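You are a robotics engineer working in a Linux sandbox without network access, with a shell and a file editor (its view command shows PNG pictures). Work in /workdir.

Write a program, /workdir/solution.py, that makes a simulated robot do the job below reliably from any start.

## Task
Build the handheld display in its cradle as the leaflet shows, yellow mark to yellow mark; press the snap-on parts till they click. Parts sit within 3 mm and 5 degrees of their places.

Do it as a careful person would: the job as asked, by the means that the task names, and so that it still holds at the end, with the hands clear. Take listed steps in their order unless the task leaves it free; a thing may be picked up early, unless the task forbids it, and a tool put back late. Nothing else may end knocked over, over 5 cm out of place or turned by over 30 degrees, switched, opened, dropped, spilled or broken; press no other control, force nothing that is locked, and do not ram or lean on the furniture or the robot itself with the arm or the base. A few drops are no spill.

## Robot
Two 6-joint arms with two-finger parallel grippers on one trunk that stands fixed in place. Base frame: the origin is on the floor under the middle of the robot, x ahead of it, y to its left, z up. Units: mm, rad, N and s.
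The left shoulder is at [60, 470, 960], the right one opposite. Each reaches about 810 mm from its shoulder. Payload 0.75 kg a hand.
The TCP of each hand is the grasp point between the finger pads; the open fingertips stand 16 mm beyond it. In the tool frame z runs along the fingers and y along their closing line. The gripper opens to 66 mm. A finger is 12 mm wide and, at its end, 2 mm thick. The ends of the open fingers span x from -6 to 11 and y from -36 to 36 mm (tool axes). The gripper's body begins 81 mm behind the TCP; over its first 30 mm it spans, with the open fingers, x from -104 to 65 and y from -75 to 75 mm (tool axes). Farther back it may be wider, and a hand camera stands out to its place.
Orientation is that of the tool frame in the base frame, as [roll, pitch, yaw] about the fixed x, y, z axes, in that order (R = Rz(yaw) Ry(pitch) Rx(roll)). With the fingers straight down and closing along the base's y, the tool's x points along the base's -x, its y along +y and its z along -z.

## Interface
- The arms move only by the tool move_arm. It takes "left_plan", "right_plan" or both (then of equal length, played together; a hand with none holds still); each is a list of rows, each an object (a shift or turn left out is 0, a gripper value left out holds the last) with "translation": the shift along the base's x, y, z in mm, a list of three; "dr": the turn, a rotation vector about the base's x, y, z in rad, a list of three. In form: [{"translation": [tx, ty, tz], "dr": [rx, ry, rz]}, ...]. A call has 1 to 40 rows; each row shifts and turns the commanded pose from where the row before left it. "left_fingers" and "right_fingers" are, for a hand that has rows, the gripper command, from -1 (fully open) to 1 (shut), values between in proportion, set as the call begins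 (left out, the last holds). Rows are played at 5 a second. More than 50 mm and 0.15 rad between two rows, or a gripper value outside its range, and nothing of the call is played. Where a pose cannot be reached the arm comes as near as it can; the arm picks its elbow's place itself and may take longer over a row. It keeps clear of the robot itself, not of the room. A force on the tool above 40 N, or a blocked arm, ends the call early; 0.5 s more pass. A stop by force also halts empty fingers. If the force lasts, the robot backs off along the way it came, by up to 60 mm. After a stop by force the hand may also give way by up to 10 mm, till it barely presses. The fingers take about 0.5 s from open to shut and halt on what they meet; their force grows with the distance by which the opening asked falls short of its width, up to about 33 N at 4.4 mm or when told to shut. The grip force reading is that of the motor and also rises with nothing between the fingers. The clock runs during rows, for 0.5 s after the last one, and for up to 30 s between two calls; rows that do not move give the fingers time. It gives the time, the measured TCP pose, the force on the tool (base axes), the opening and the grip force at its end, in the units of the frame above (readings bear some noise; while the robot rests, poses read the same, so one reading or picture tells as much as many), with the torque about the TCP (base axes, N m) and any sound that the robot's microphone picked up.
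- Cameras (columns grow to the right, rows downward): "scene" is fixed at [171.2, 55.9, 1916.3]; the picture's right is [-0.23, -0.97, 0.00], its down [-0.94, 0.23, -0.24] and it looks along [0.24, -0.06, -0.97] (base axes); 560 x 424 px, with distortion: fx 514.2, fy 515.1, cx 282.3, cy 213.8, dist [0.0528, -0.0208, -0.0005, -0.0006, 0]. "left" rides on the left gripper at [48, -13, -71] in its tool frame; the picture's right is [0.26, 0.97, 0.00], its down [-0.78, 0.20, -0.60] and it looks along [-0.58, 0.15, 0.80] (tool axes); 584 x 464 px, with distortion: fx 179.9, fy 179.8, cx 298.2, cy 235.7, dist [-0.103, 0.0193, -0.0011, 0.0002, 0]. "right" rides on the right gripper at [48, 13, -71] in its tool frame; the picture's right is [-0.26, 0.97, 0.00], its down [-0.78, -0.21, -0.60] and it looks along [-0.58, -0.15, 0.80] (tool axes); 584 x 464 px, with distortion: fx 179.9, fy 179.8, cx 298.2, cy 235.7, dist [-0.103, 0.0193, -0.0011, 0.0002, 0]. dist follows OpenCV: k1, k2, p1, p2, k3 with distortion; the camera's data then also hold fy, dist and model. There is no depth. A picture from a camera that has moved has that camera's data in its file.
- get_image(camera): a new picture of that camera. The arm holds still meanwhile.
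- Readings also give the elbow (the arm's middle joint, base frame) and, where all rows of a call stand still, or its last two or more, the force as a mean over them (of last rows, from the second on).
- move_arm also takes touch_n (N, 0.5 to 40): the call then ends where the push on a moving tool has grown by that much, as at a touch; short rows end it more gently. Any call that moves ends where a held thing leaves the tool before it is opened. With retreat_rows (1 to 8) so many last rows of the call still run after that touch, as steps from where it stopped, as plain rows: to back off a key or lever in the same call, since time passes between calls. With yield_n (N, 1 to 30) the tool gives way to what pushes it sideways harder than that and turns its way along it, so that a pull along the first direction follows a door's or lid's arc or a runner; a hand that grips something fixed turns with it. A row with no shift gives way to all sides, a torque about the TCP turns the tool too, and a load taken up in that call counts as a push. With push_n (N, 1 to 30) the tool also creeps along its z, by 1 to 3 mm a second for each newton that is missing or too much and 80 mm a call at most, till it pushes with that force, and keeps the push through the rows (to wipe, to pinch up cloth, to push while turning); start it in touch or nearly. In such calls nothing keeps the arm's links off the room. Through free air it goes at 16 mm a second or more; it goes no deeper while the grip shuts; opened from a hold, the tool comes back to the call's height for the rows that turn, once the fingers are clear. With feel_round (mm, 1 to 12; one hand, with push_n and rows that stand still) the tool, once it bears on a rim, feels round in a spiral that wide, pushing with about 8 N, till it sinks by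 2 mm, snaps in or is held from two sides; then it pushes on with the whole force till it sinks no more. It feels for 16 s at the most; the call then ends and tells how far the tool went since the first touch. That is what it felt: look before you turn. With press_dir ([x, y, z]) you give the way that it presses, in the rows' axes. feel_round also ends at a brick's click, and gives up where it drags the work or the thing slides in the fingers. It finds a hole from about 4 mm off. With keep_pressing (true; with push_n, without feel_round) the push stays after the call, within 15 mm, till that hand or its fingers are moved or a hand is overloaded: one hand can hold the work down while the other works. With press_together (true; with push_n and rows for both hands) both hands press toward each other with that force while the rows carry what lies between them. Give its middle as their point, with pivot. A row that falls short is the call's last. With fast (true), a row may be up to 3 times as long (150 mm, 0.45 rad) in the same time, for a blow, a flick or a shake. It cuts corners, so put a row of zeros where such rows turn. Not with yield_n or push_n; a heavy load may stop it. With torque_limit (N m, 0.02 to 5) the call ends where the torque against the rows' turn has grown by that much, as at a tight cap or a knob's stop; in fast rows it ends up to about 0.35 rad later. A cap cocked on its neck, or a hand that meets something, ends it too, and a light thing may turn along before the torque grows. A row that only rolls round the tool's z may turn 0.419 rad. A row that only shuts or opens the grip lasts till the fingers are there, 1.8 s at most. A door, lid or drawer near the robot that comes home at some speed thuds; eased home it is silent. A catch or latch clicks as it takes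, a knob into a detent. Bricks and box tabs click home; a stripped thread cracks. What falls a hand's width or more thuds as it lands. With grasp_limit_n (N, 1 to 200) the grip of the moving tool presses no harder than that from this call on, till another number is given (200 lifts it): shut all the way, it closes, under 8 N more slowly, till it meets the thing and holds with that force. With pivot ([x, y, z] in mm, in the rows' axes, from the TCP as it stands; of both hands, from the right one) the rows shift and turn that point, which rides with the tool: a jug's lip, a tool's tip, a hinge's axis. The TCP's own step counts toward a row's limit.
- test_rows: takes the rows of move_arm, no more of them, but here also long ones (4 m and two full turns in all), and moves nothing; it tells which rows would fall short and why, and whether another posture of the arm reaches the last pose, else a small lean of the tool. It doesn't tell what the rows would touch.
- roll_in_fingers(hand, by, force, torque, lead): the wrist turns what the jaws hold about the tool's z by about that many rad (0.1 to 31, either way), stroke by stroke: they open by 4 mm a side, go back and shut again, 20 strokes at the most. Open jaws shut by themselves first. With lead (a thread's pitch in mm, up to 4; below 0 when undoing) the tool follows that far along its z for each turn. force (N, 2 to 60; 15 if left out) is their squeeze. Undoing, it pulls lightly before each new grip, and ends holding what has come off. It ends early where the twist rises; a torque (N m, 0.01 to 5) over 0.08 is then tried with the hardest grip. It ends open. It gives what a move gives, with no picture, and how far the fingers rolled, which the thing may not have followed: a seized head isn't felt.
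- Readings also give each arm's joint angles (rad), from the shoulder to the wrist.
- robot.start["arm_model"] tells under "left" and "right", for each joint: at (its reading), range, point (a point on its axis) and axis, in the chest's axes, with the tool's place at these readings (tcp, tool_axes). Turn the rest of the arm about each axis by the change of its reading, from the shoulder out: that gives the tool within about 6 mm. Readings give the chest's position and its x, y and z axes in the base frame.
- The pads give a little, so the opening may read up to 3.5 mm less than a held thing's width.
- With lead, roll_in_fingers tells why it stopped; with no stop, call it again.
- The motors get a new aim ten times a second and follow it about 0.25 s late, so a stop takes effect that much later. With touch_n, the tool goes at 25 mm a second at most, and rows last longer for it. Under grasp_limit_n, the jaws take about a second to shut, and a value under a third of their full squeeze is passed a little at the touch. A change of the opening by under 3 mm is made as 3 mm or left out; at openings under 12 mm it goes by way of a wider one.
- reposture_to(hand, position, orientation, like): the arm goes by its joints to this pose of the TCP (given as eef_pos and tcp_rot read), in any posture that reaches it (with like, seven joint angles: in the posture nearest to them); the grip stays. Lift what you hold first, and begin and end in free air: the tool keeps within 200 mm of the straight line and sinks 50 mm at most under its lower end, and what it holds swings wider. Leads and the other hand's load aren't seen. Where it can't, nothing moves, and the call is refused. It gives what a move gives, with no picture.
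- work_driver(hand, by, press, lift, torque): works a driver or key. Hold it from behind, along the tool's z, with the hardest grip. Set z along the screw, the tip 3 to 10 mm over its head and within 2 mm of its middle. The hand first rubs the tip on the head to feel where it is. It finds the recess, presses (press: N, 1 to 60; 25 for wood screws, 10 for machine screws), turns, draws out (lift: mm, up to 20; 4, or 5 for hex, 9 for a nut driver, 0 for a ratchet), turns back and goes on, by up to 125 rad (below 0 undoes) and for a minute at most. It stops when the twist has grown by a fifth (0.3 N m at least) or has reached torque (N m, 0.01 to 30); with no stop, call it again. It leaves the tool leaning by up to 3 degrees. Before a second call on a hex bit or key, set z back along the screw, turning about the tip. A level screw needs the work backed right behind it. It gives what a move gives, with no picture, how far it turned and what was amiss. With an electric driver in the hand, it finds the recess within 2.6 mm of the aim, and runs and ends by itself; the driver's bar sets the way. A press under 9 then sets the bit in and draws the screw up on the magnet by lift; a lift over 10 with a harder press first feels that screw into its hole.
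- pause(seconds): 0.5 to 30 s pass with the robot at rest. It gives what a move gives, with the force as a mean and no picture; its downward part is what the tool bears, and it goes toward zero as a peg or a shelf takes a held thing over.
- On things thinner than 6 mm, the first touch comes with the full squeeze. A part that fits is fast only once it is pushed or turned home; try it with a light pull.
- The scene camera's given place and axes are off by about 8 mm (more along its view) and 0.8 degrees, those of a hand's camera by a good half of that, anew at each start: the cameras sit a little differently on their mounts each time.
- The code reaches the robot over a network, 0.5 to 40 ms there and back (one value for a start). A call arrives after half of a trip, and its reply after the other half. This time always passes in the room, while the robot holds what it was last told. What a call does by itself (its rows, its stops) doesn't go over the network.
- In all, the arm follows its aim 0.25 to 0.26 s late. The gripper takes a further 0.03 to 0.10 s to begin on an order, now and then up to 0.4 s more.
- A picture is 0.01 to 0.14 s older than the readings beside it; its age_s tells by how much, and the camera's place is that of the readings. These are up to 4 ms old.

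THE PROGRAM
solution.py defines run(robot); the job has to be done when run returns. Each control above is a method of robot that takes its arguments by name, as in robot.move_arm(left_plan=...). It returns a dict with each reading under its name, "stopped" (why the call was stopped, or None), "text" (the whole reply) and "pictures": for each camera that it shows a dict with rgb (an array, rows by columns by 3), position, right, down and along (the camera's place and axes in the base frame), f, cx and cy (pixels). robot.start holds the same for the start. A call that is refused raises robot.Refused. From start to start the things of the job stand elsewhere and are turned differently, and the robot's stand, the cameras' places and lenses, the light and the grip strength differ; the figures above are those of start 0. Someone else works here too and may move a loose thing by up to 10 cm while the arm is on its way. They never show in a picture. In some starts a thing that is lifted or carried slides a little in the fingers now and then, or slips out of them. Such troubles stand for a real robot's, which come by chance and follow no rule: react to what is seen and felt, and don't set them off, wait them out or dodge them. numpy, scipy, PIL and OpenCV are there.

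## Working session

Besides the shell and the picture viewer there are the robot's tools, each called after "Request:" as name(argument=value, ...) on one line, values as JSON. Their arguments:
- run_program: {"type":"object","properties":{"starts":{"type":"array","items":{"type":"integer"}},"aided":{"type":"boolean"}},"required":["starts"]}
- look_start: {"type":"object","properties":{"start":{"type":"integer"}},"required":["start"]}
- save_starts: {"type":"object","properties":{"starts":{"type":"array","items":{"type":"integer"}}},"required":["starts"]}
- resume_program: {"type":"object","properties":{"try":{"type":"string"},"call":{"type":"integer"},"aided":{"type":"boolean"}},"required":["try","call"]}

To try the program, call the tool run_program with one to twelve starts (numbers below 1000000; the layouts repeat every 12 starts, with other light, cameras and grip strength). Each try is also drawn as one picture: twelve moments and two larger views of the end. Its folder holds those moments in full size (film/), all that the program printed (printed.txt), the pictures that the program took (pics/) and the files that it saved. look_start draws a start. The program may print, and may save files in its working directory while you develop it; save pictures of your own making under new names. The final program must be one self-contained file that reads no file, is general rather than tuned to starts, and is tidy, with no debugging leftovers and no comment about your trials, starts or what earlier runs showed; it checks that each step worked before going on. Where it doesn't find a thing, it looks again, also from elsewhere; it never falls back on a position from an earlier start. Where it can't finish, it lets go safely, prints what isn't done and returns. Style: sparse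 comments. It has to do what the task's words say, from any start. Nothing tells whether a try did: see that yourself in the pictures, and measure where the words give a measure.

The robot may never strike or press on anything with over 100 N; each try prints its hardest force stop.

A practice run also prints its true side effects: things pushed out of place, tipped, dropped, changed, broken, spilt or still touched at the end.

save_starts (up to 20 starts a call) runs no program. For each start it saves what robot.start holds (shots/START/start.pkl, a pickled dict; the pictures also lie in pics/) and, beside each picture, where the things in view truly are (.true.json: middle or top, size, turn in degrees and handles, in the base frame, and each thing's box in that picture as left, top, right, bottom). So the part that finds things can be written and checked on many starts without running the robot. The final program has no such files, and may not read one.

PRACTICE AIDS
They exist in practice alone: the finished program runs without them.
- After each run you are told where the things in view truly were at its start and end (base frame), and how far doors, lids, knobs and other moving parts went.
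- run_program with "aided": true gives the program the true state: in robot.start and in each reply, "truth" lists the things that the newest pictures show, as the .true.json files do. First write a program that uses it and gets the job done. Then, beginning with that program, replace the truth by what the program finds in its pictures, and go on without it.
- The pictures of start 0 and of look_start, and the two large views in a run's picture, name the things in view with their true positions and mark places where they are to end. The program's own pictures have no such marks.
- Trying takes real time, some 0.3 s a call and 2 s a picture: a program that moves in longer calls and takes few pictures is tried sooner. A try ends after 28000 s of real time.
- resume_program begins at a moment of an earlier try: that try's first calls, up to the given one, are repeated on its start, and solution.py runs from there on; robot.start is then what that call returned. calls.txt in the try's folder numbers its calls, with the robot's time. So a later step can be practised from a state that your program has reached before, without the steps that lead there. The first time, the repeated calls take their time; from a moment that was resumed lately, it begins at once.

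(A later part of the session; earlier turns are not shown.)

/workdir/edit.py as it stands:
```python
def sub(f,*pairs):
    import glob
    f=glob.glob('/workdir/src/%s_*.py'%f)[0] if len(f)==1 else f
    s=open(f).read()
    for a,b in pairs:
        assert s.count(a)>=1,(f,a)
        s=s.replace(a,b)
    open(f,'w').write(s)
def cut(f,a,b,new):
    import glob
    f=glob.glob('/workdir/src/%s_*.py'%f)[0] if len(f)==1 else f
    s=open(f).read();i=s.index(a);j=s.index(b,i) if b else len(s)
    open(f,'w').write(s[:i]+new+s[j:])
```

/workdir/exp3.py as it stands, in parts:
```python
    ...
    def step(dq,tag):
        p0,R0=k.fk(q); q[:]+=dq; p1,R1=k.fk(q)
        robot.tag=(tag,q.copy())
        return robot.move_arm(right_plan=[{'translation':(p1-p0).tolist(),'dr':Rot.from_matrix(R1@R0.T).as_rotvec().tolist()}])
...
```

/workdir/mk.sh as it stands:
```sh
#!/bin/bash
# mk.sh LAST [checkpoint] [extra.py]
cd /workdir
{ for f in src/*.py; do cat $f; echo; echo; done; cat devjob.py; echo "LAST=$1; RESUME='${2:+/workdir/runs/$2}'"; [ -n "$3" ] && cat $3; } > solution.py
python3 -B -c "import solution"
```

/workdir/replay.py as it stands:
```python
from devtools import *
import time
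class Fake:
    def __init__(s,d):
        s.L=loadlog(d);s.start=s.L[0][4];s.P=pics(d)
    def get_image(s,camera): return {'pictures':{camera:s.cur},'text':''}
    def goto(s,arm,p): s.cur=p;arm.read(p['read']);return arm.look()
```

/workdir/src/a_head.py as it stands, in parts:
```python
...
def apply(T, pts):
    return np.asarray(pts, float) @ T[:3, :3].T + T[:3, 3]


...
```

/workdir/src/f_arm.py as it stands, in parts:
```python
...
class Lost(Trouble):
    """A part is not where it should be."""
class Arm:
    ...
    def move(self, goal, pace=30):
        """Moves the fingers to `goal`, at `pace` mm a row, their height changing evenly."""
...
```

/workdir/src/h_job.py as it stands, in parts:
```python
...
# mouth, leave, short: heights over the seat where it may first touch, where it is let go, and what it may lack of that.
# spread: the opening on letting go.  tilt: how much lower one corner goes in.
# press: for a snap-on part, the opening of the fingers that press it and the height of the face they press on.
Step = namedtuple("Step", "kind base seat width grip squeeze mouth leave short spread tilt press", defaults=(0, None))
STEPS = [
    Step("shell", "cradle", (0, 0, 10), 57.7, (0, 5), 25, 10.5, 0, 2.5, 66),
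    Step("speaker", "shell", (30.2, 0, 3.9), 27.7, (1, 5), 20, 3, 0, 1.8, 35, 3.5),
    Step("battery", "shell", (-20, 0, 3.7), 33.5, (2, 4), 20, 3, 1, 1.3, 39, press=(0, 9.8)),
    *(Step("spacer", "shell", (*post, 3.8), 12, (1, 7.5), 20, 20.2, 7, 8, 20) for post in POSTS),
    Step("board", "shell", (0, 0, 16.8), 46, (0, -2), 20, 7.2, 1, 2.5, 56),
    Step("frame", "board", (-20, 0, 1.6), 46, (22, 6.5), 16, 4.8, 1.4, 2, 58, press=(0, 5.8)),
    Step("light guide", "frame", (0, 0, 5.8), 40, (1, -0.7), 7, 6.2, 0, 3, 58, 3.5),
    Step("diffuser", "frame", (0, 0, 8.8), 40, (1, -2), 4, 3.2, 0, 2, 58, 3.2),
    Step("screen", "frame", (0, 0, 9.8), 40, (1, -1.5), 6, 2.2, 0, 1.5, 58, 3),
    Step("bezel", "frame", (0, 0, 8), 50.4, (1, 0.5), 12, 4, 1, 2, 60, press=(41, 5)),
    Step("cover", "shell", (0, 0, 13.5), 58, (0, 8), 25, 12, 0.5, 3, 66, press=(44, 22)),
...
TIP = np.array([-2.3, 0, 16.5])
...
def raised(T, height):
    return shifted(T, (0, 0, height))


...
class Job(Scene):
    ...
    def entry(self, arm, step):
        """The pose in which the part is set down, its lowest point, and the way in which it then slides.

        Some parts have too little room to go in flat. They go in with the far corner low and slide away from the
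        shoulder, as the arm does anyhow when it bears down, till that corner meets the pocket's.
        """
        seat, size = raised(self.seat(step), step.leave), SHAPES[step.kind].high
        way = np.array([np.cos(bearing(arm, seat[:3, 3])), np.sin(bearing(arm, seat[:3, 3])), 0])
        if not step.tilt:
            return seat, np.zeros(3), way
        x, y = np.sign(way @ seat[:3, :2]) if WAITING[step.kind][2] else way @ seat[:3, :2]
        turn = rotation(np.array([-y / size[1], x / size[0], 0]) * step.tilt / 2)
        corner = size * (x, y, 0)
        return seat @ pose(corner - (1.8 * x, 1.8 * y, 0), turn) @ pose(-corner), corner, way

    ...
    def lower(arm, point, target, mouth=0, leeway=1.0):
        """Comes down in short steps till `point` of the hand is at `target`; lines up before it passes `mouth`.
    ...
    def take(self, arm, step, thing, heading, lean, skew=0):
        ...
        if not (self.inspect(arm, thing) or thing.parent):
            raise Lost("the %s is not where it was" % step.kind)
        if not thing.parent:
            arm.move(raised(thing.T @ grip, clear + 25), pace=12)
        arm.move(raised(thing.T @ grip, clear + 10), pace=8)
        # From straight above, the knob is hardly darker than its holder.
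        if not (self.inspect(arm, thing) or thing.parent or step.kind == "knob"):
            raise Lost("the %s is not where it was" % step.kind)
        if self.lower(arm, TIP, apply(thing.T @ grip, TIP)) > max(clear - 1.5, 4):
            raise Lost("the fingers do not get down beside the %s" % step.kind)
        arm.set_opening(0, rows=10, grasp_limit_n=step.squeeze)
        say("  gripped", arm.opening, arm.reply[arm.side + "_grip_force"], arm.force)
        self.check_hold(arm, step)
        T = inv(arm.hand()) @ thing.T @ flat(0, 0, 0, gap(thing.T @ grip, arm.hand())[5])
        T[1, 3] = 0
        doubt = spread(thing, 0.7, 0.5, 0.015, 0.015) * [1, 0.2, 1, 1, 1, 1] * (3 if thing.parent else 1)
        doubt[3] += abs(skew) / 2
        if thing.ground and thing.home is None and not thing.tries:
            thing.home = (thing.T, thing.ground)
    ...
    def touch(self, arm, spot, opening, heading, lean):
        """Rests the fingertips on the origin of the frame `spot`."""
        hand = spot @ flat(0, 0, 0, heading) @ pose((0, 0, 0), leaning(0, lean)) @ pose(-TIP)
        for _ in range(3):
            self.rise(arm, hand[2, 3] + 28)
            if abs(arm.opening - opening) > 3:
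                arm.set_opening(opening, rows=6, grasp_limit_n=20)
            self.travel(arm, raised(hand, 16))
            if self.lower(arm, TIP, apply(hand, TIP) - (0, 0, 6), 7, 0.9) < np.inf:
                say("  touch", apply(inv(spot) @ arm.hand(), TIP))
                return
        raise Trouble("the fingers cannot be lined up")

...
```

```bash
cd /workdir && cat > e1.py <<'E'
from edit import *
sub('h',('''# spread: the opening on letting go.  tilt: how much lower one corner goes in.''','''# spread: the opening on letting go.  tilt: how much lower one end and one side go in.'''),
('defaults=(0, None))','defaults=(None, None))'),
('20, 3, 0, 1.8, 35, 3.5),','20, 3, 0, 1.8, 35, (3.5, 3.5)),'),
('33.5, (2, 4), 20','33.5, (2, 3), 20'),
('46, (0, -2), 20, 7.2','46, (0, -4), 20, 7.2'),
('46, (22, 6.5), 16','46, (22, 4.5), 16'),
('40, (1, -0.7), 7, 6.2, 0, 3, 58, 3.5),','40, (1, -3), 7, 6.2, 0, 3, 58, (3.5, 3.5)),'),
('40, (1, -2), 4, 3.2, 0, 2, 58, 3.2),','40, (5, -4.8), 5, 3.2, 0, 2, 58, (9.5, 3.2)),'),
('40, (1, -1.5), 6, 2.2, 0, 1.5, 58, 3),','40, (5, -4), 6, 2.2, 0, 1.5, 58, (8.5, 3)),'),
('50.4, (1, 0.5), 12','50.4, (1, -1.5), 12'),
('np.array([-y / size[1], x / size[0], 0]) * step.tilt / 2)','np.array([-y * step.tilt[1] / size[1], x * step.tilt[0] / size[0], 0]) / 2)'),
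('''        if self.lower(arm, TIP, apply(thing.T @ grip, TIP)) > max(clear - 1.5, 4):
            raise Lost("the fingers do not get down beside the %s" % step.kind)
''','''        for _ in range(3):
            left = self.lower(arm, TIP, apply(thing.T @ grip, TIP))
            if left > (-1.2 if step.tilt else -2.5):
                break
            arm.move(raised(thing.T @ grip, clear + 20), pace=8)
            arm.move(raised(thing.T @ grip, clear + 8), pace=8)
        if left > max(clear - 1.2, 4):
            raise Lost("the fingers do not get down beside the %s" % step.kind)
'''))
E
python3 e1.py; ./mk.sh 18; cat t14.py; PYTHONDONTWRITEBYTECODE=1 python3 t14.py 0 1 2 3 4 5 > tmp/o1.txt & PYTHONDONTWRITEBYTECODE=1 python3 t14.py 6 7 8 9 10 11 > tmp/o2.txt; wait; cat tmp/o1.txt tmp/o2.txt | cut -c1-600
```

```text
from replay import *
import sys
G=load(*'abcdefgh');globals().update(G)
np.set_printoptions(precision=1,suppress=True,linewidth=220)
LAY=pickle.load(open('tmp/layouts.pkl','rb'))
NAME={'shell':'back shell','speaker':'round speaker','spacer':'white spacer','board':'circuit board','screen':'black screen','frame':'backlight frame','bezel':'steel bezel','cover':'front cover','red cap':'red key cap','yellow cap':'yellow key cap','green cap':'green key cap','knob':'black wheel cap'}
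def truth(lay,kind):
    o=[t for t in LAY[lay].values() if t['name']==NAME.get(kind,kind) and 'yaw' in t]
    if not o and kind in('green cap','knob'):
        y=np.array(truth(lay,'yellow cap')[0]['centre']);r=np.array(truth(lay,'red cap')[0]['centre'])
        o=[{'centre':y+(y-r)*(1 if kind=='green cap' else 2),'yaw':0}]
    return o[:4 if kind=='spacer' else 1]
if __name__=='__main__':
  R=Fake(glob.glob('runs/018*')[0])
  for lay in map(int,sys.argv[1:]):
    J=Job(R);J.built['cradle']=J.add('cradle',flat(500,-8,740,-np.pi/2));t0=time.time()
    for k in {s.kind for s in STEPS}:
        for t in truth(lay,k): J.add(k,flat(*t['centre'][:2],WAITING[k][0],t['yaw']*DEG))
    out=[]
    for step in STEPS:
        c=[t for t in J.things if t.kind==step.kind and not t.parent]
        if not c: out.append(step.kind+' missing');continue
        thing=c[0];seat=J.seat(step)
        try:
            arm,lean,skew,a,b=J.plan(step,thing) or (_ for _ in ()).throw(Trouble())
            H=J.entry(arm,step)[0]@grip_pose(step,b,lean)
            if arm.solve(pose((*J.free_spot(thing)[:2],max(CARRY,H[2,3]+25)),H[:3,:3])) is None or arm.solve(raised(H,step.mouth+30)) is None: out.append('NOBESIDE')
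            out.append('%s %s%.0f (%.0f/%.0f %.0f/%.0f)'%(step.kind[:5],arm.side[0]+('SKEW%d '%round(skew/DEG) if skew else ''),lean/DEG,wrap(a+yaw_of(thing.T))/DEG,J.headroom(thing.T@grip_pose(step,a,lean),min(step.width+14,66),thing),wrap(b+yaw_of(seat))/DEG,J.headroom(J.entry(arm,step)[0]@grip_pose(step,b,lean),step.spread,thing)))
        except Trouble as e: out.append(step.kind+' FAIL')
        thing.T=seat;thing.parent=J.built[step.base];J.built[step.kind]=thing
    print(lay,'%.0fs'%(time.time()-t0),'; '.join(out))
0 18s shell l39 (-111/5 -90/6); speak r30 (43/5 75/3); batte r30 (96/3 90/1); space r30 (48/14 75/3); space r30 (48/14 60/3); space r30 (48/14 75/3); space r30 (33/14 75/4); board l30 (-100/13 -90/1); frame l30 (-102/22 -90/12); light l30 (-105/14 -90/9); diffu l33 (-102/12 -90/14); scree l33 (-99/13 -90/16); bezel l30 (-102/12 -90/14); cover r30 (78/8 90/24); red c r30 (48/11 60/5); yello r30 (48/11 15/7); green r30 (45/11 15/7); knob r30 (33/13 75/9)
1 13s shell r30 (105/5 90/6); speak r30 (45/5 75/3); batte r30 (86/3 90/1); space r30 (49/14 75/3); space r30 (49/14 60/3); space r30 (49/14 75/3); space r30 (34/14 75/4); board l30 (-74/13 -90/1); frame l30 (-76/22 -90/12); light l30 (-79/14 -90/9); diffu l33 (-76/12 -90/14); scree l33 (-73/13 -90/16); bezel l30 (-76/12 -90/14); cover r30 (83/8 90/24); red c r30 (49/11 60/5); yello r30 (49/11 15/7); green r30 (49/11 15/7); knob r30 (45/13 75/9)
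2 9s shell r30 (107/5 90/6); speak r30 (47/5 75/3); batte r30 (71/3 90/1); space r30 (48/14 75/3); space r30 (33/14 60/3); space r30 (33/14 75/3); space r30 (48/14 75/4); board l30 (-71/13 -90/1); frame l30 (-73/22 -90/12); light l30 (-76/14 -90/9); diffu l33 (-73/12 -90/14); scree l33 (-70/13 -90/16); bezel l30 (-73/12 -90/14); cover r30 (110/8 90/24); red c r30 (48/11 60/5); yello r30 (48/11 15/7); green r30 (48/11 15/7); knob r30 (30/13 75/9)
3 11s shell r30 (81/5 90/6); speak r30 (43/5 75/3); batte r30 (107/3 90/1); space r30 (46/14 75/3); space r30 (46/14 60/3); space r30 (46/14 75/3); space r30 (31/14 75/4); board l30 (-109/13 -90/1); frame l30 (-111/22 -90/12); light l30 (-114/14 -90/9); diffu l33 (-111/12 -90/14); scree l33 (-108/13 -90/16); bezel l30 (-111/12 -90/14); cover r30 (76/8 90/24); red c r30 (46/11 60/5); yello r30 (46/11 15/7); green r30 (45/11 15/7); knob r30 (30/13 75/9)
4 12s shell r30 (104/5 90/6); speak r30 (44/5 75/3); batte r30 (65/3 90/1); space r30 (45/14 75/3); space r30 (45/14 60/3); space r30 (45/14 75/3); space r30 (45/14 75/4); board l30 (-86/13 -90/1); frame l30 (-88/22 -90/12); light l30 (-91/14 -90/9); diffu l33 (-88/12 -90/14); scree l33 (-85/13 -90/16); bezel l30 (-88/12 -90/14); cover r30 (90/8 90/24); red c r30 (45/11 60/5); yello r30 (45/11 15/7); green r30 (45/11 15/7); knob r30 (45/13 75/9)
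5 10s shell r30 (102/5 90/6); speak r30 (42/5 75/3); batte r30 (61/3 90/1); space r30 (46/14 75/3); space r30 (46/14 60/3); space r30 (46/14 75/3); space r30 (31/14 75/4); board l30 (-88/13 -90/1); frame l30 (-90/22 -90/12); light l30 (-93/14 -90/9); diffu l33 (-90/12 -90/14); scree l33 (-87/13 -90/16); bezel l30 (-90/12 -90/14); cover r30 (92/8 90/24); red c r30 (46/11 60/5); yello r30 (46/11 15/7); green r30 (45/11 15/7); knob r30 (45/13 75/9)
6 18s shell r30 (75/5 90/6); speak r30 (43/5 75/3); batte r30 (104/3 90/1); space r30 (47/14 75/3); space r30 (47/14 60/3); space r30 (47/14 75/3); space r30 (32/14 75/4); board l30 (-65/13 -90/1); frame l30 (-67/22 -90/12); light l30 (-70/14 -90/9); diffu l33 (-67/12 -90/14); scree l33 (-64/13 -90/16); bezel l30 (-67/12 -90/14); cover r30 (86/8 90/24); red c r30 (47/11 60/5); yello r30 (47/11 15/7); green r30 (47/11 15/7); knob r30 (45/13 75/9)
7 12s shell r30 (78/5 90/6); speak r30 (48/5 75/3); batte r30 (116/3 90/1); space r30 (57/14 75/3); space r30 (42/14 60/3); space r30 (42/14 75/3); space r30 (42/14 75/4); board l30 (-87/13 -90/1); frame l30 (-89/22 -90/12); light l30 (-92/14 -90/9); diffu l33 (-89/12 -90/14); scree l33 (-86/13 -90/16); bezel l30 (-89/12 -90/14); cover r30 (84/8 90/24); red c r30 (42/11 60/5); yello r30 (42/11 15/7); green r30 (42/11 15/7); knob r30 (45/13 75/9)
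8 10s shell l39 (-111/5 -90/6); speak r30 (53/5 75/3); batte r30 (116/3 90/1); space r30 (45/14 75/3); space r30 (45/14 60/3); space r30 (45/14 75/3); space r30 (45/14 75/4); board l30 (-94/13 -90/1); frame l30 (-96/22 -90/12); light l30 (-99/14 -90/9); diffu l33 (-96/12 -90/14); scree l33 (-93/13 -90/16); bezel lSKEW3 30 (-96/12 -90/14); cover r30 (69/8 90/24); red c r30 (45/11 60/5); yello r30 (45/11 15/7); green r30 (45/11 15/7); knob r30 (45/13 75/9)
9 14s shell r30 (99/5 90/6); speak r30 (48/5 75/3); batte r30 (96/3 90/1); space r30 (60/14 75/3); space r30 (45/14 60/3); space r30 (45/14 75/3); space r30 (45/14 75/4); board l30 (-74/13 -90/1); frame l30 (-76/22 -90/12); light l30 (-79/14 -90/9); diffu l33 (-76/12 -90/14); scree l33 (-73/13 -90/16); bezel l30 (-76/12 -90/14); cover r30 (100/8 90/24); NOBESIDE; red c r36 (45/5 60/3); yello r30 (45/11 15/7); green r30 (45/11 15/7); knob r30 (45/13 75/9)
10 10s shell r30 (124/5 90/6); speak r30 (45/5 75/3); batte r30 (63/3 90/1); space r30 (58/14 75/3); space r30 (43/14 60/3); space r30 (43/14 75/3); space r30 (43/14 75/4); board l30 (-101/13 -90/1); frame l30 (-103/22 -90/12); light l30 (-106/14 -90/9); diffu l33 (-103/12 -90/14); scree l33 (-100/13 -90/16); bezel l30 (-103/12 -90/14); cover r30 (76/8 90/24); red c r30 (43/11 60/5); yello r30 (43/11 15/7); green r30 (43/11 15/7); knob r30 (43/13 75/9)
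11 11s shell rSKEW9 39 (56/5 90/2); speak r30 (41/5 75/3); batte r30 (99/3 90/1); space r30 (46/14 75/3); space r30 (46/14 60/3); space r30 (46/14 75/3); space r30 (31/14 75/4); board l30 (-86/13 -90/1); frame l30 (-88/22 -90/12); light l30 (-91/14 -90/9); diffu l33 (-88/12 -90/14); scree l33 (-85/13 -90/16); bezel l30 (-88/12 -90/14); cover r30 (99/8 90/24); red c r30 (46/11 60/5); yello r30 (46/11 15/7); green r30 (46/11 15/7); knob r30 (30/13 75/9)
```

```bash
cd /workdir && ls && wc -l src/*.py && cat mk.sh && cat src/a_head.py src/b_solids.py src/c_parts.py
```

```text
armfit.py
calib8.py
cmp.py
devjob.py
devlog.py
devtools.py
e1.py
e2.py
edit.py
exp1.py
exp10.py
exp11.py
exp12.py
exp13.py
exp14.py
exp15.py
exp16.py
exp17.py
exp18.py
exp2.py
exp3.py
exp4.py
exp5.py
exp6.py
exp7.py
exp8.py
exp9.py
fing1.py
fing2.py
fing3.py
kin.py
lib.py
m_cover.py
m_rest.py
m_shell.py
mdl.py
mk.sh
ov.py
pics
plot3.py
plot5.py
pv.py
r1.py
r2.py
r3.py
r4.py
r5.py
replay.py
runs
shots
show.py
solution.py
src
start0
t1.py
t10.py
t11.py
t12.py
t13.py
t14.py
t15.py
t16.py
t17.py
t18.py
t19.py
t2.py
t20.py
t21.py
t22.py
t23.py
t24.py
t25.py
t26.py
t27.py
t28.py
t29.py
t3.py
t30.py
t31.py
t32.py
t33.py
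t34.py
t35.py
t36.py
t37.py
t38.py
t39.py
t4.py
t40.py
t41.py
t42.py
t43.py
t44.py
t45.py
t45.sh
t46.py
t47.py
t48.py
t49.py
t5.py
t50.py
t6.py
t7.py
t8.py
t9.py
tmp
   94 src/a_head.py
   97 src/b_solids.py
  149 src/c_parts.py
  302 src/d_vision.py
   37 src/e_belief.py
  286 src/f_arm.py
  122 src/g_scene.py
  733 src/h_job.py
 1820 total
#!/bin/bash
# mk.sh LAST [checkpoint] [extra.py]
cd /workdir
{ for f in src/*.py; do cat $f; echo; echo; done; cat devjob.py; echo "LAST=$1; RESUME='${2:+/workdir/runs/$2}'"; [ -n "$3" ] && cat $3; } > solution.py
python3 -B -c "import solution"
"""Assembles the handheld display in its cradle, guided by the two hand cameras."""
from collections import namedtuple
from contextlib import suppress
from copy import copy
from itertools import product

import cv2
import numpy as np
from numpy.lib.stride_tricks import sliding_window_view
from scipy.linalg import block_diag
from scipy.ndimage import gaussian_filter1d
from scipy.spatial import ConvexHull
from scipy.spatial.transform import Rotation

cv2.setNumThreads(1)
DEG = np.pi / 180
LEVER = np.array([1, 1, 1, 150, 150, 150])


# ---------------------------------------------------------------- poses (4 x 4, mm)

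def pose(p=(0, 0, 0), rot=None):
    T = np.eye(4)
    T[:3, 3] = p
    if rot is not None:
        T[:3, :3] = rot
    return T


def rotation(v):
    return cv2.Rodrigues(np.asarray(v, float))[0]


def twist(d):
    return pose(d[:3], rotation(d[3:]))


def untwist(T):
    return np.r_[T[:3, 3], Rotation.from_matrix(T[:3, :3]).as_rotvec()]


def gap(A, B):
    """The shift and the turn from A to B, in the base's axes."""
    return np.r_[B[:3, 3] - A[:3, 3], Rotation.from_matrix(B[:3, :3] @ A[:3, :3].T).as_rotvec()]


def inv(T):
    return pose(-T[:3, :3].T @ T[:3, 3], T[:3, :3].T)


def apply(T, pts):
    return np.asarray(pts, float) @ T[:3, :3].T + T[:3, 3]


def flat(x, y, z, yaw=0.0):
    return pose((x, y, z), rotation((0, 0, yaw)))


def leaning(heading, lean):
    """Tool axes with the camera's side towards `heading` and the fingers leaning that way by `lean`."""
    return rotation((0, 0, heading)) @ rotation((0, np.pi - lean, 0)) @ rotation((0, 0, np.pi))


def yaw_of(T):
    return np.arctan2(T[1, 0] - T[0, 1], T[0, 0] + T[1, 1])


def tilt_of(T):
    return np.arccos(np.clip(T[2, 2], -1, 1))


def shifted(T, d):
    return pose(T[:3, 3] + d, T[:3, :3])


def wrap(a, period=2 * np.pi):
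    return (a + period / 2) % period - period / 2


def norm(v):
    return np.linalg.norm(v, axis=-1)


def adjoint(T):
    """Carries a twist from the frame T to the frame that T is given in."""
    R, (x, y, z) = T[:3, :3], T[:3, 3]
    return np.block([[R, np.array([[0, -z, y], [z, 0, -x], [-y, x, 0]]) @ R], [np.zeros((3, 3)), R]])


def root(covariance):
    values, vectors = np.linalg.eigh(covariance)
    return vectors * np.sqrt(np.maximum(values, 0))


# ---------------------------------------------------------------- solid models

class Solid:
    """A convex body, less the convex bodies in `cuts`. A vague one looks too different in each light to go by."""

    def __init__(self, pts, colour=None, cuts=(), edges=True, vague=False):
        self.pts, self.cuts, self.has_edges, self.vague = np.asarray(pts, float), cuts, edges and not vague, vague
        self.colour = None if colour is None else np.asarray(colour, float)
        hull = ConvexHull(self.pts)
        eq = hull.equations
        face = (np.abs((eq[:, None] - eq[None]) * [1, 1, 1, 0.02]).max(2) < 2e-3).argmax(1)
        self.planes = eq[np.unique(face)]
        self.centre = (self.pts.min(0) + self.pts.max(0)) / 2
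        self.radius = norm(self.pts - self.centre).max()
        self.edges = sorted((*sorted(np.delete(tri, k)), eq[i, :3].tolist(), eq[j, :3].tolist())
                            for i, tri in enumerate(hull.simplices) for k, j in enumerate(hull.neighbors[i])
                            if face[i] < face[j])

    def span(self, origin, rays):
        """Where each ray enters and leaves, and the faces there."""
        slope = rays @ self.planes[:, :3].T
        slope[slope == 0] = 1e-12
        t = -(self.planes[:, :3] @ origin + self.planes[:, 3]) / slope
        near, far = np.where(slope < 0, t, -np.inf), np.where(slope > 0, t, np.inf)
        i, j, k = near.argmax(1), far.argmin(1), np.arange(len(rays))
        return near[k, i], far[k, j], self.planes[i, :3], self.planes[j, :3]

    def hit(self, origin, rays):
        t, leave, normal, _ = self.span(origin, rays)
        colour = np.tile(self.colour, (len(rays), 1))
        spans = [cut.span(origin, rays) for cut in self.cuts]
        for _ in range(min(len(spans), 2)):
            for cut, (t0, t1, _, n1) in zip(self.cuts, spans):
                inside = (t0 <= t + 1e-6) & (t1 > t)
                t[inside], normal[inside] = t1[inside], -n1[inside]
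                colour[inside] = self.colour if cut.colour is None else cut.colour
        return np.where((t < leave) & (t > 0), t, np.inf), normal, colour


class Shape:
    """Solids in one frame, with points along their edges. The first solid is the main one."""

    def __init__(self, solids, step=2.5, glossy=False):
        self.solids, self.face, self.glossy, self.light, rows = solids, solids[0].pts[:, 2].max(), glossy, 1.0, []
        for body in [b for s in solids for b in (s, *s.cuts) if b.has_edges]:
            for i, j, n0, n1 in body.edges:
                a, d = body.pts[i], body.pts[j] - body.pts[i]
                count = max(1, int(norm(d) / step + 0.37))
                rows += [[*(a + d * (k + 0.5) / count), *(d / count), *n0, *n1] for k in range(count)]
        rows = np.array(rows).reshape(-1, 4, 3)
        self.pts, self.along, self.n0, self.n1 = rows.transpose(1, 0, 2)
        self.sharp = (self.n0 * self.n1).sum(1) < 0.8
        self.corners = np.vstack([s.pts for s in solids])
        self.low, self.high = self.corners.min(0), self.corners.max(0)


def loft(*layers):
    return [(x, y, z) for outline, z in layers for x, y in outline]


def rect(length, width, x=0.0, y=0.0, corner=0.0):
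    a, b = length / 2, width / 2
    if not corner:
        return [(x + sx * a, y + sy * b) for sx in (-1, 1) for sy in (-1, 1)]
    return [(x + sx * (a - corner + corner * np.cos(t)), y + sy * (b - corner + corner * np.sin(t)))
            for sx in (-1, 1) for sy in (-1, 1) for t in np.linspace(0, np.pi / 2, 4)]


def disc(diameter, x=0.0, y=0.0):
    n = 12 if diameter < 10 else 20 if diameter < 25 else 32
    r = diameter / 2 / np.cos(0.8 * np.pi / n)
    return [(x + r * np.cos(t), y + r * np.sin(t)) for t in np.arange(n) * 2 * np.pi / n]


def slab(outline, z0, z1, *looks, **options):
    return Solid(loft((outline, z0), (outline, z1)), *looks, **options)


def cast(scene, origin, rays):
    """Depth, shaded colour and index in `scene` (-1: the bench, -2: something vague) along unit rays."""
    depth = np.where(rays[:, 2] < -1e-3, (BENCH_Z - origin[2]) / np.minimum(rays[:, 2], -1e-3), 1e6)
    colour, owner = np.tile(np.array(BENCH, float), (len(rays), 1)), np.full(len(rays), -1)
    for index, (shape, T) in enumerate(scene):
        o, local = apply(inv(T), origin), rays @ T[:3, :3]
        for solid in shape.solids:
            v = solid.centre - o
            reach = v @ v - solid.radius ** 2
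            near = np.flatnonzero(local @ v > np.sqrt(reach)) if reach > 0 else np.arange(len(rays))
            if len(near):
                t, normal, albedo = solid.hit(o, local[near])
                first = t < depth[near]
                k = near[first]
                depth[k], owner[k] = t[first], -2 if solid.vague else index
                colour[k] = shape.light * albedo[first] * (0.6 + 0.4 * np.maximum(normal[first] @ T[2, :3], 0))[:, None]
    return depth, colour, owner


# ---------------------------------------------------------------- the parts (x towards the yellow end, foot at z = 0)

BENCH_Z = 740.0
BENCH, FOAM, PINK = (45, 135, 125), (68, 68, 73), (240, 170, 190)
WHITE, YELLOW, RED, BLACK = (245, 245, 240), (238, 212, 70), (228, 85, 82), (15, 15, 15)
SIDES = (-1, 1)
POSTS = [(60 * i, 15 * j) for i in SIDES for j in SIDES]


def guide(length, width, x, y, z0, z1, z2, vague=False):
    """A white bar with a roof."""
    ridge = rect(length, 0.2, x, y) if length > width else rect(0.2, width, x, y)
    return Solid(loft((rect(length, width, x, y), z0), (rect(length, width, x, y), z1), (ridge, z2)), WHITE, vague=vague)


def cradle_shape():
    return Shape([slab(rect(196.2, 103.3), 0, 8.5, (205, 212, 215)), slab(rect(10, 40, 91.2), 8.5, 8.7, (240, 228, 110)),
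                  *(guide(7, 43.5, 79.6 * i, 0, 8.5, 13.9, 18.9, True) for i in SIDES),
                  *(guide(27, 7, 57 * i, 33.15 * j, 8.5, 13.9, 18.9, True) for i in SIDES for j in SIDES),
                  *(slab(disc(3.6, 90.5 * i, 44.3 * j), 8.5, 8.8, (70, 72, 75)) for i in SIDES for j in SIDES)])


def shell_shape():
    grey, dark = (95, 100, 108), (60, 64, 70)
    return Shape([
        slab(rect(150, 57.7, corner=4), 0.5, 12.8, grey, [slab(rect(144.4, 52, corner=1.5), 3.7, 12.81, edges=False)]),
        slab(disc(35, 30.2), 3.7, 6.5, (125, 130, 138), [slab(disc(29.4, 30.2), 3.69, 6.51, dark)]),
        slab(rect(6.2, 24.3, 2.2), 3.7, 4.5, RED), slab(rect(3, 24, 74), 8, 14.4, YELLOW),
        *(slab(disc(4.7, *p), 3.7, 21.5, (125, 100, 25)) for p in POSTS),
        *(Solid(loft((disc(4.7, *p), 21.5), (disc(2.4, *p), 24)), (200, 160, 60)) for p in POSTS),
        *(slab(rect(1.7, 44.5, 71.5 * i), 3.7, 15.2, dark, edges=False) for i in SIDES),
        *(slab(rect(23.7, 1.7, 58 * i, 25.1 * j), 3.7, 15.2, dark, edges=False) for i in SIDES for j in SIDES)])


def board_shape():
    steel = (185, 190, 190)
    keys = [body for y in (-16, 0, 16) for body in (
        slab(rect(8, 8, 27, y), 1.6, 7.5, steel), slab(disc(6.6, 27, y), 7.5, 19.7, (45, 45, 48)),
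        slab(disc(4.5, 27, y), 19.7, 24.4, WHITE))]
    return Shape([
        slab(rect(137, 46), 0, 1.6, (58, 140, 85), [slab(disc(5.6, *p), -0.01, 1.61) for p in POSTS]),
        *(guide(2.7, 16, x, 0, 1.6, 4, 6.2) for x in (-50.3, 10.3)),
        *(guide(12, 2.7, x, 17.5 * j, 1.6, 4, 6.2) for x in (-40, 0) for j in SIDES),
        slab(rect(14, 14, -30), 1.6, 1.7, (75, 75, 80)), *keys, slab(rect(14, 12, 54), 1.6, 9.3, steel),
        slab(disc(8.5, 54), 9.3, 19.2, (110, 140, 130)), slab(disc(4.4, 54), 19.2, 28.6, (150, 160, 160))])


def frame_shape():
    notches = [slab(rect(21.4, 6.72, 0, 19.65 * j), 3.19, 12.01) for j in SIDES]
    return Shape([slab(rect(68, 46), 3.2, 12, WHITE, [slab(rect(59.2, 41.2), 5.8, 12.01, WHITE, edges=False), *notches]),
                  slab(rect(56, 31), 0, 3.2, WHITE)])


def bezel_shape():
    return Shape([slab(rect(72.4, 50.4), 4, 5, (135, 150, 155), [slab(rect(54, 35), 3.99, 5.01)]),
                  slab(rect(72.4, 50.4), 0, 4, (80, 85, 90), [slab(rect(70, 48), -0.01, 4.01)])])


def cover_shape():
    holes = [disc(11.6, 54), rect(54, 35, -20), *(disc(9.6, 27, y) for y in (-16, 0, 16))]
    return Shape([slab(rect(150, 58), 0, 22, (242, 180, 90), [
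        *(slab(hole, 19.9, 22.01) for hole in holes), slab(rect(145, 53), -0.01, 20, (90, 60, 30), edges=False)])])


def finger_shape(side):
    def across(x, z):
        return [(x, side * (-0.1 + (16 - z) * 0.0918), z), (x, side * (1.94 + (16 - z) * 0.405), z)]

    wedge = [p for x, z in ((4.3, 16), (-5.4, 16), (16.1, -40), (14, -50), (-28.2, -50)) for p in across(x, z)]
    knuckle = [(x, side * y, z) for x, z in disc(18.3, 14.6, -49.8) for y in (6.5, 24.9 - (z + 49.8) / 10)]
    heel = [(x, side * y, z) for y in (5.5, 25)
            for x, z in ((-27.5, -47), (-29.6, -54.5), (-27, -57), (-21, -58.8), (15, -58.8), (15, -47))]
    stem = [(x, side * y, z) for x in (-22, 14) for y in (6.7, 26) for z in (-55, -85)]
    return Shape([Solid(np.add(pts, (3.1, 0, 0.5)), BLACK, edges=sharp)
                  for pts, sharp in ((wedge, True), (knuckle, True), (heel, False), (stem, False))], 1.5)


def bore(colour):
    return [slab(disc(5.4), -0.01, 6, np.multiply(colour, 0.55), edges=False)]


def cap_shape(colour):
    return Shape([slab(disc(12.8), 0, 12, colour, bore(colour))], 1.5)


def rolled(shape, angle):
    """The shape as it lies after rolling about its y axis. At a right angle its foot is towards -x."""
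    def moved(solid):
        return Solid(apply(T, solid.pts), solid.colour, [moved(cut) for cut in solid.cuts], solid.has_edges)

    T = twist(np.array([0, 0, 0, 0, angle, 0]))
    corners = apply(T, shape.corners)
    T[:3, 3] = -(corners[:, 0].min() + corners[:, 0].max()) / 2, 0, -corners[:, 2].min()
    return Shape([moved(solid) for solid in shape.solids], 1.5, shape.glossy)


SHAPES = {
    "cradle": cradle_shape(),
    "shell": shell_shape(),
    "speaker": Shape([slab(disc(28), 0, 9.9, (190, 200, 200)), slab(disc(24.3), 9.9, 10, (72, 75, 78))]),
    "held speaker": Shape([slab(disc(25.6), 0, 10, (72, 75, 78))]),
    "battery": Shape([slab(rect(44, 33.5, -2.8), 0, 9.8, (90, 145, 230)), slab(rect(5.6, 33.5, 22), 0, 9.8, RED),
                      slab(rect(34, 4.5, -3), 9.8, 9.82, (140, 175, 235), edges=False)]),
    "spacer": Shape([slab(disc(12), 0, 13, WHITE, [slab(disc(5.5), -0.01, 13.01, (110, 110, 110))])], 1.5),
    "board": board_shape(),
    "frame": frame_shape(),
    "light guide": Shape([slab(rect(58, 40), 0, 3, (190, 230, 245))]),
    "diffuser": Shape([slab(rect(58, 40), 0, 1, WHITE)]),
    "screen": Shape([slab(rect(58, 40), 0, 2, (38, 42, 46)), slab(rect(4.2, 28.4, -26.9), 2, 2.2, (215, 160, 50))],
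                    glossy=True),
    "bezel": bezel_shape(),
    "cover": cover_shape(),
    "red cap": cap_shape(RED),
    "yellow cap": cap_shape(YELLOW),
    "green cap": cap_shape((80, 185, 110)),
    "knob": Shape([slab(disc(21.5), 0.1, 15.9, (35, 37, 42)), slab(disc(21.4), 15.9, 16, (70, 70, 75)),
                   slab(disc(21.4), 0, 0.1, (70, 70, 75), bore((40, 40, 45)), edges=False)], 1.5),
}
SMALL = ("spacer", "red cap", "yellow cap", "green cap", "knob")
TIPPED = {"tipped " + kind: rolled(SHAPES[kind], np.pi / 2) for kind in (*SMALL, "speaker", "battery")}
FLIPPED = {"flipped " + kind: rolled(SHAPES[kind], np.pi) for kind in (*SMALL[1:], "speaker", "screen")}
FLIPPED["flipped battery"] = Shape([slab(rect(49.6, 33.5), 0, 9.8, (90, 145, 230))])
SHAPES.update(TIPPED | FLIPPED)
FINGERS = [finger_shape(side) for side in SIDES]


def floor(colour):
    return [(Shape([slab(rect(300, 300), -1, 0, colour, edges=False)]), np.eye(4))]


def rest(pedestal=None, height=0):
    """What lies right under a part that waits on a foam holder."""
    solids = [slab(rect(190, 120) if pedestal else rect(60, 60), -height - 5, -height, FOAM, edges=False)]
    if pedestal:
        solids.append(slab(rect(*pedestal), -height, 4 if height < 12 else 0, PINK))
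    return [(Shape([solid]), np.eye(4)) for solid in solids]


# for each part: the height of its foot while it waits, what it waits on, and the turn after which it looks alike
WAITING = {
    "cradle": (740, [], 2 * np.pi), "shell": (740, [], 2 * np.pi), "cover": (740, [], 2 * np.pi),
    "battery": (740, [], 2 * np.pi), "speaker": (740, [], 0),
    "board": (757, rest((120, 34), 12), 2 * np.pi), "frame": (757, rest((56, 34), 12), np.pi),
    "light guide": (757, rest((46, 28), 12), np.pi), "diffuser": (757, rest((46, 28), 12), np.pi),
    "screen": (757, rest((46, 28), 12), 2 * np.pi), "bezel": (753, rest((60, 38), 8), np.pi),
    **{kind: (746, rest(), 0) for kind in SMALL}, **{kind: (740, [], np.pi) for kind in TIPPED}}
WAITING.update({kind: (740, [], min(WAITING[kind.removeprefix("flipped ")][2], np.pi)) for kind in FLIPPED})
```

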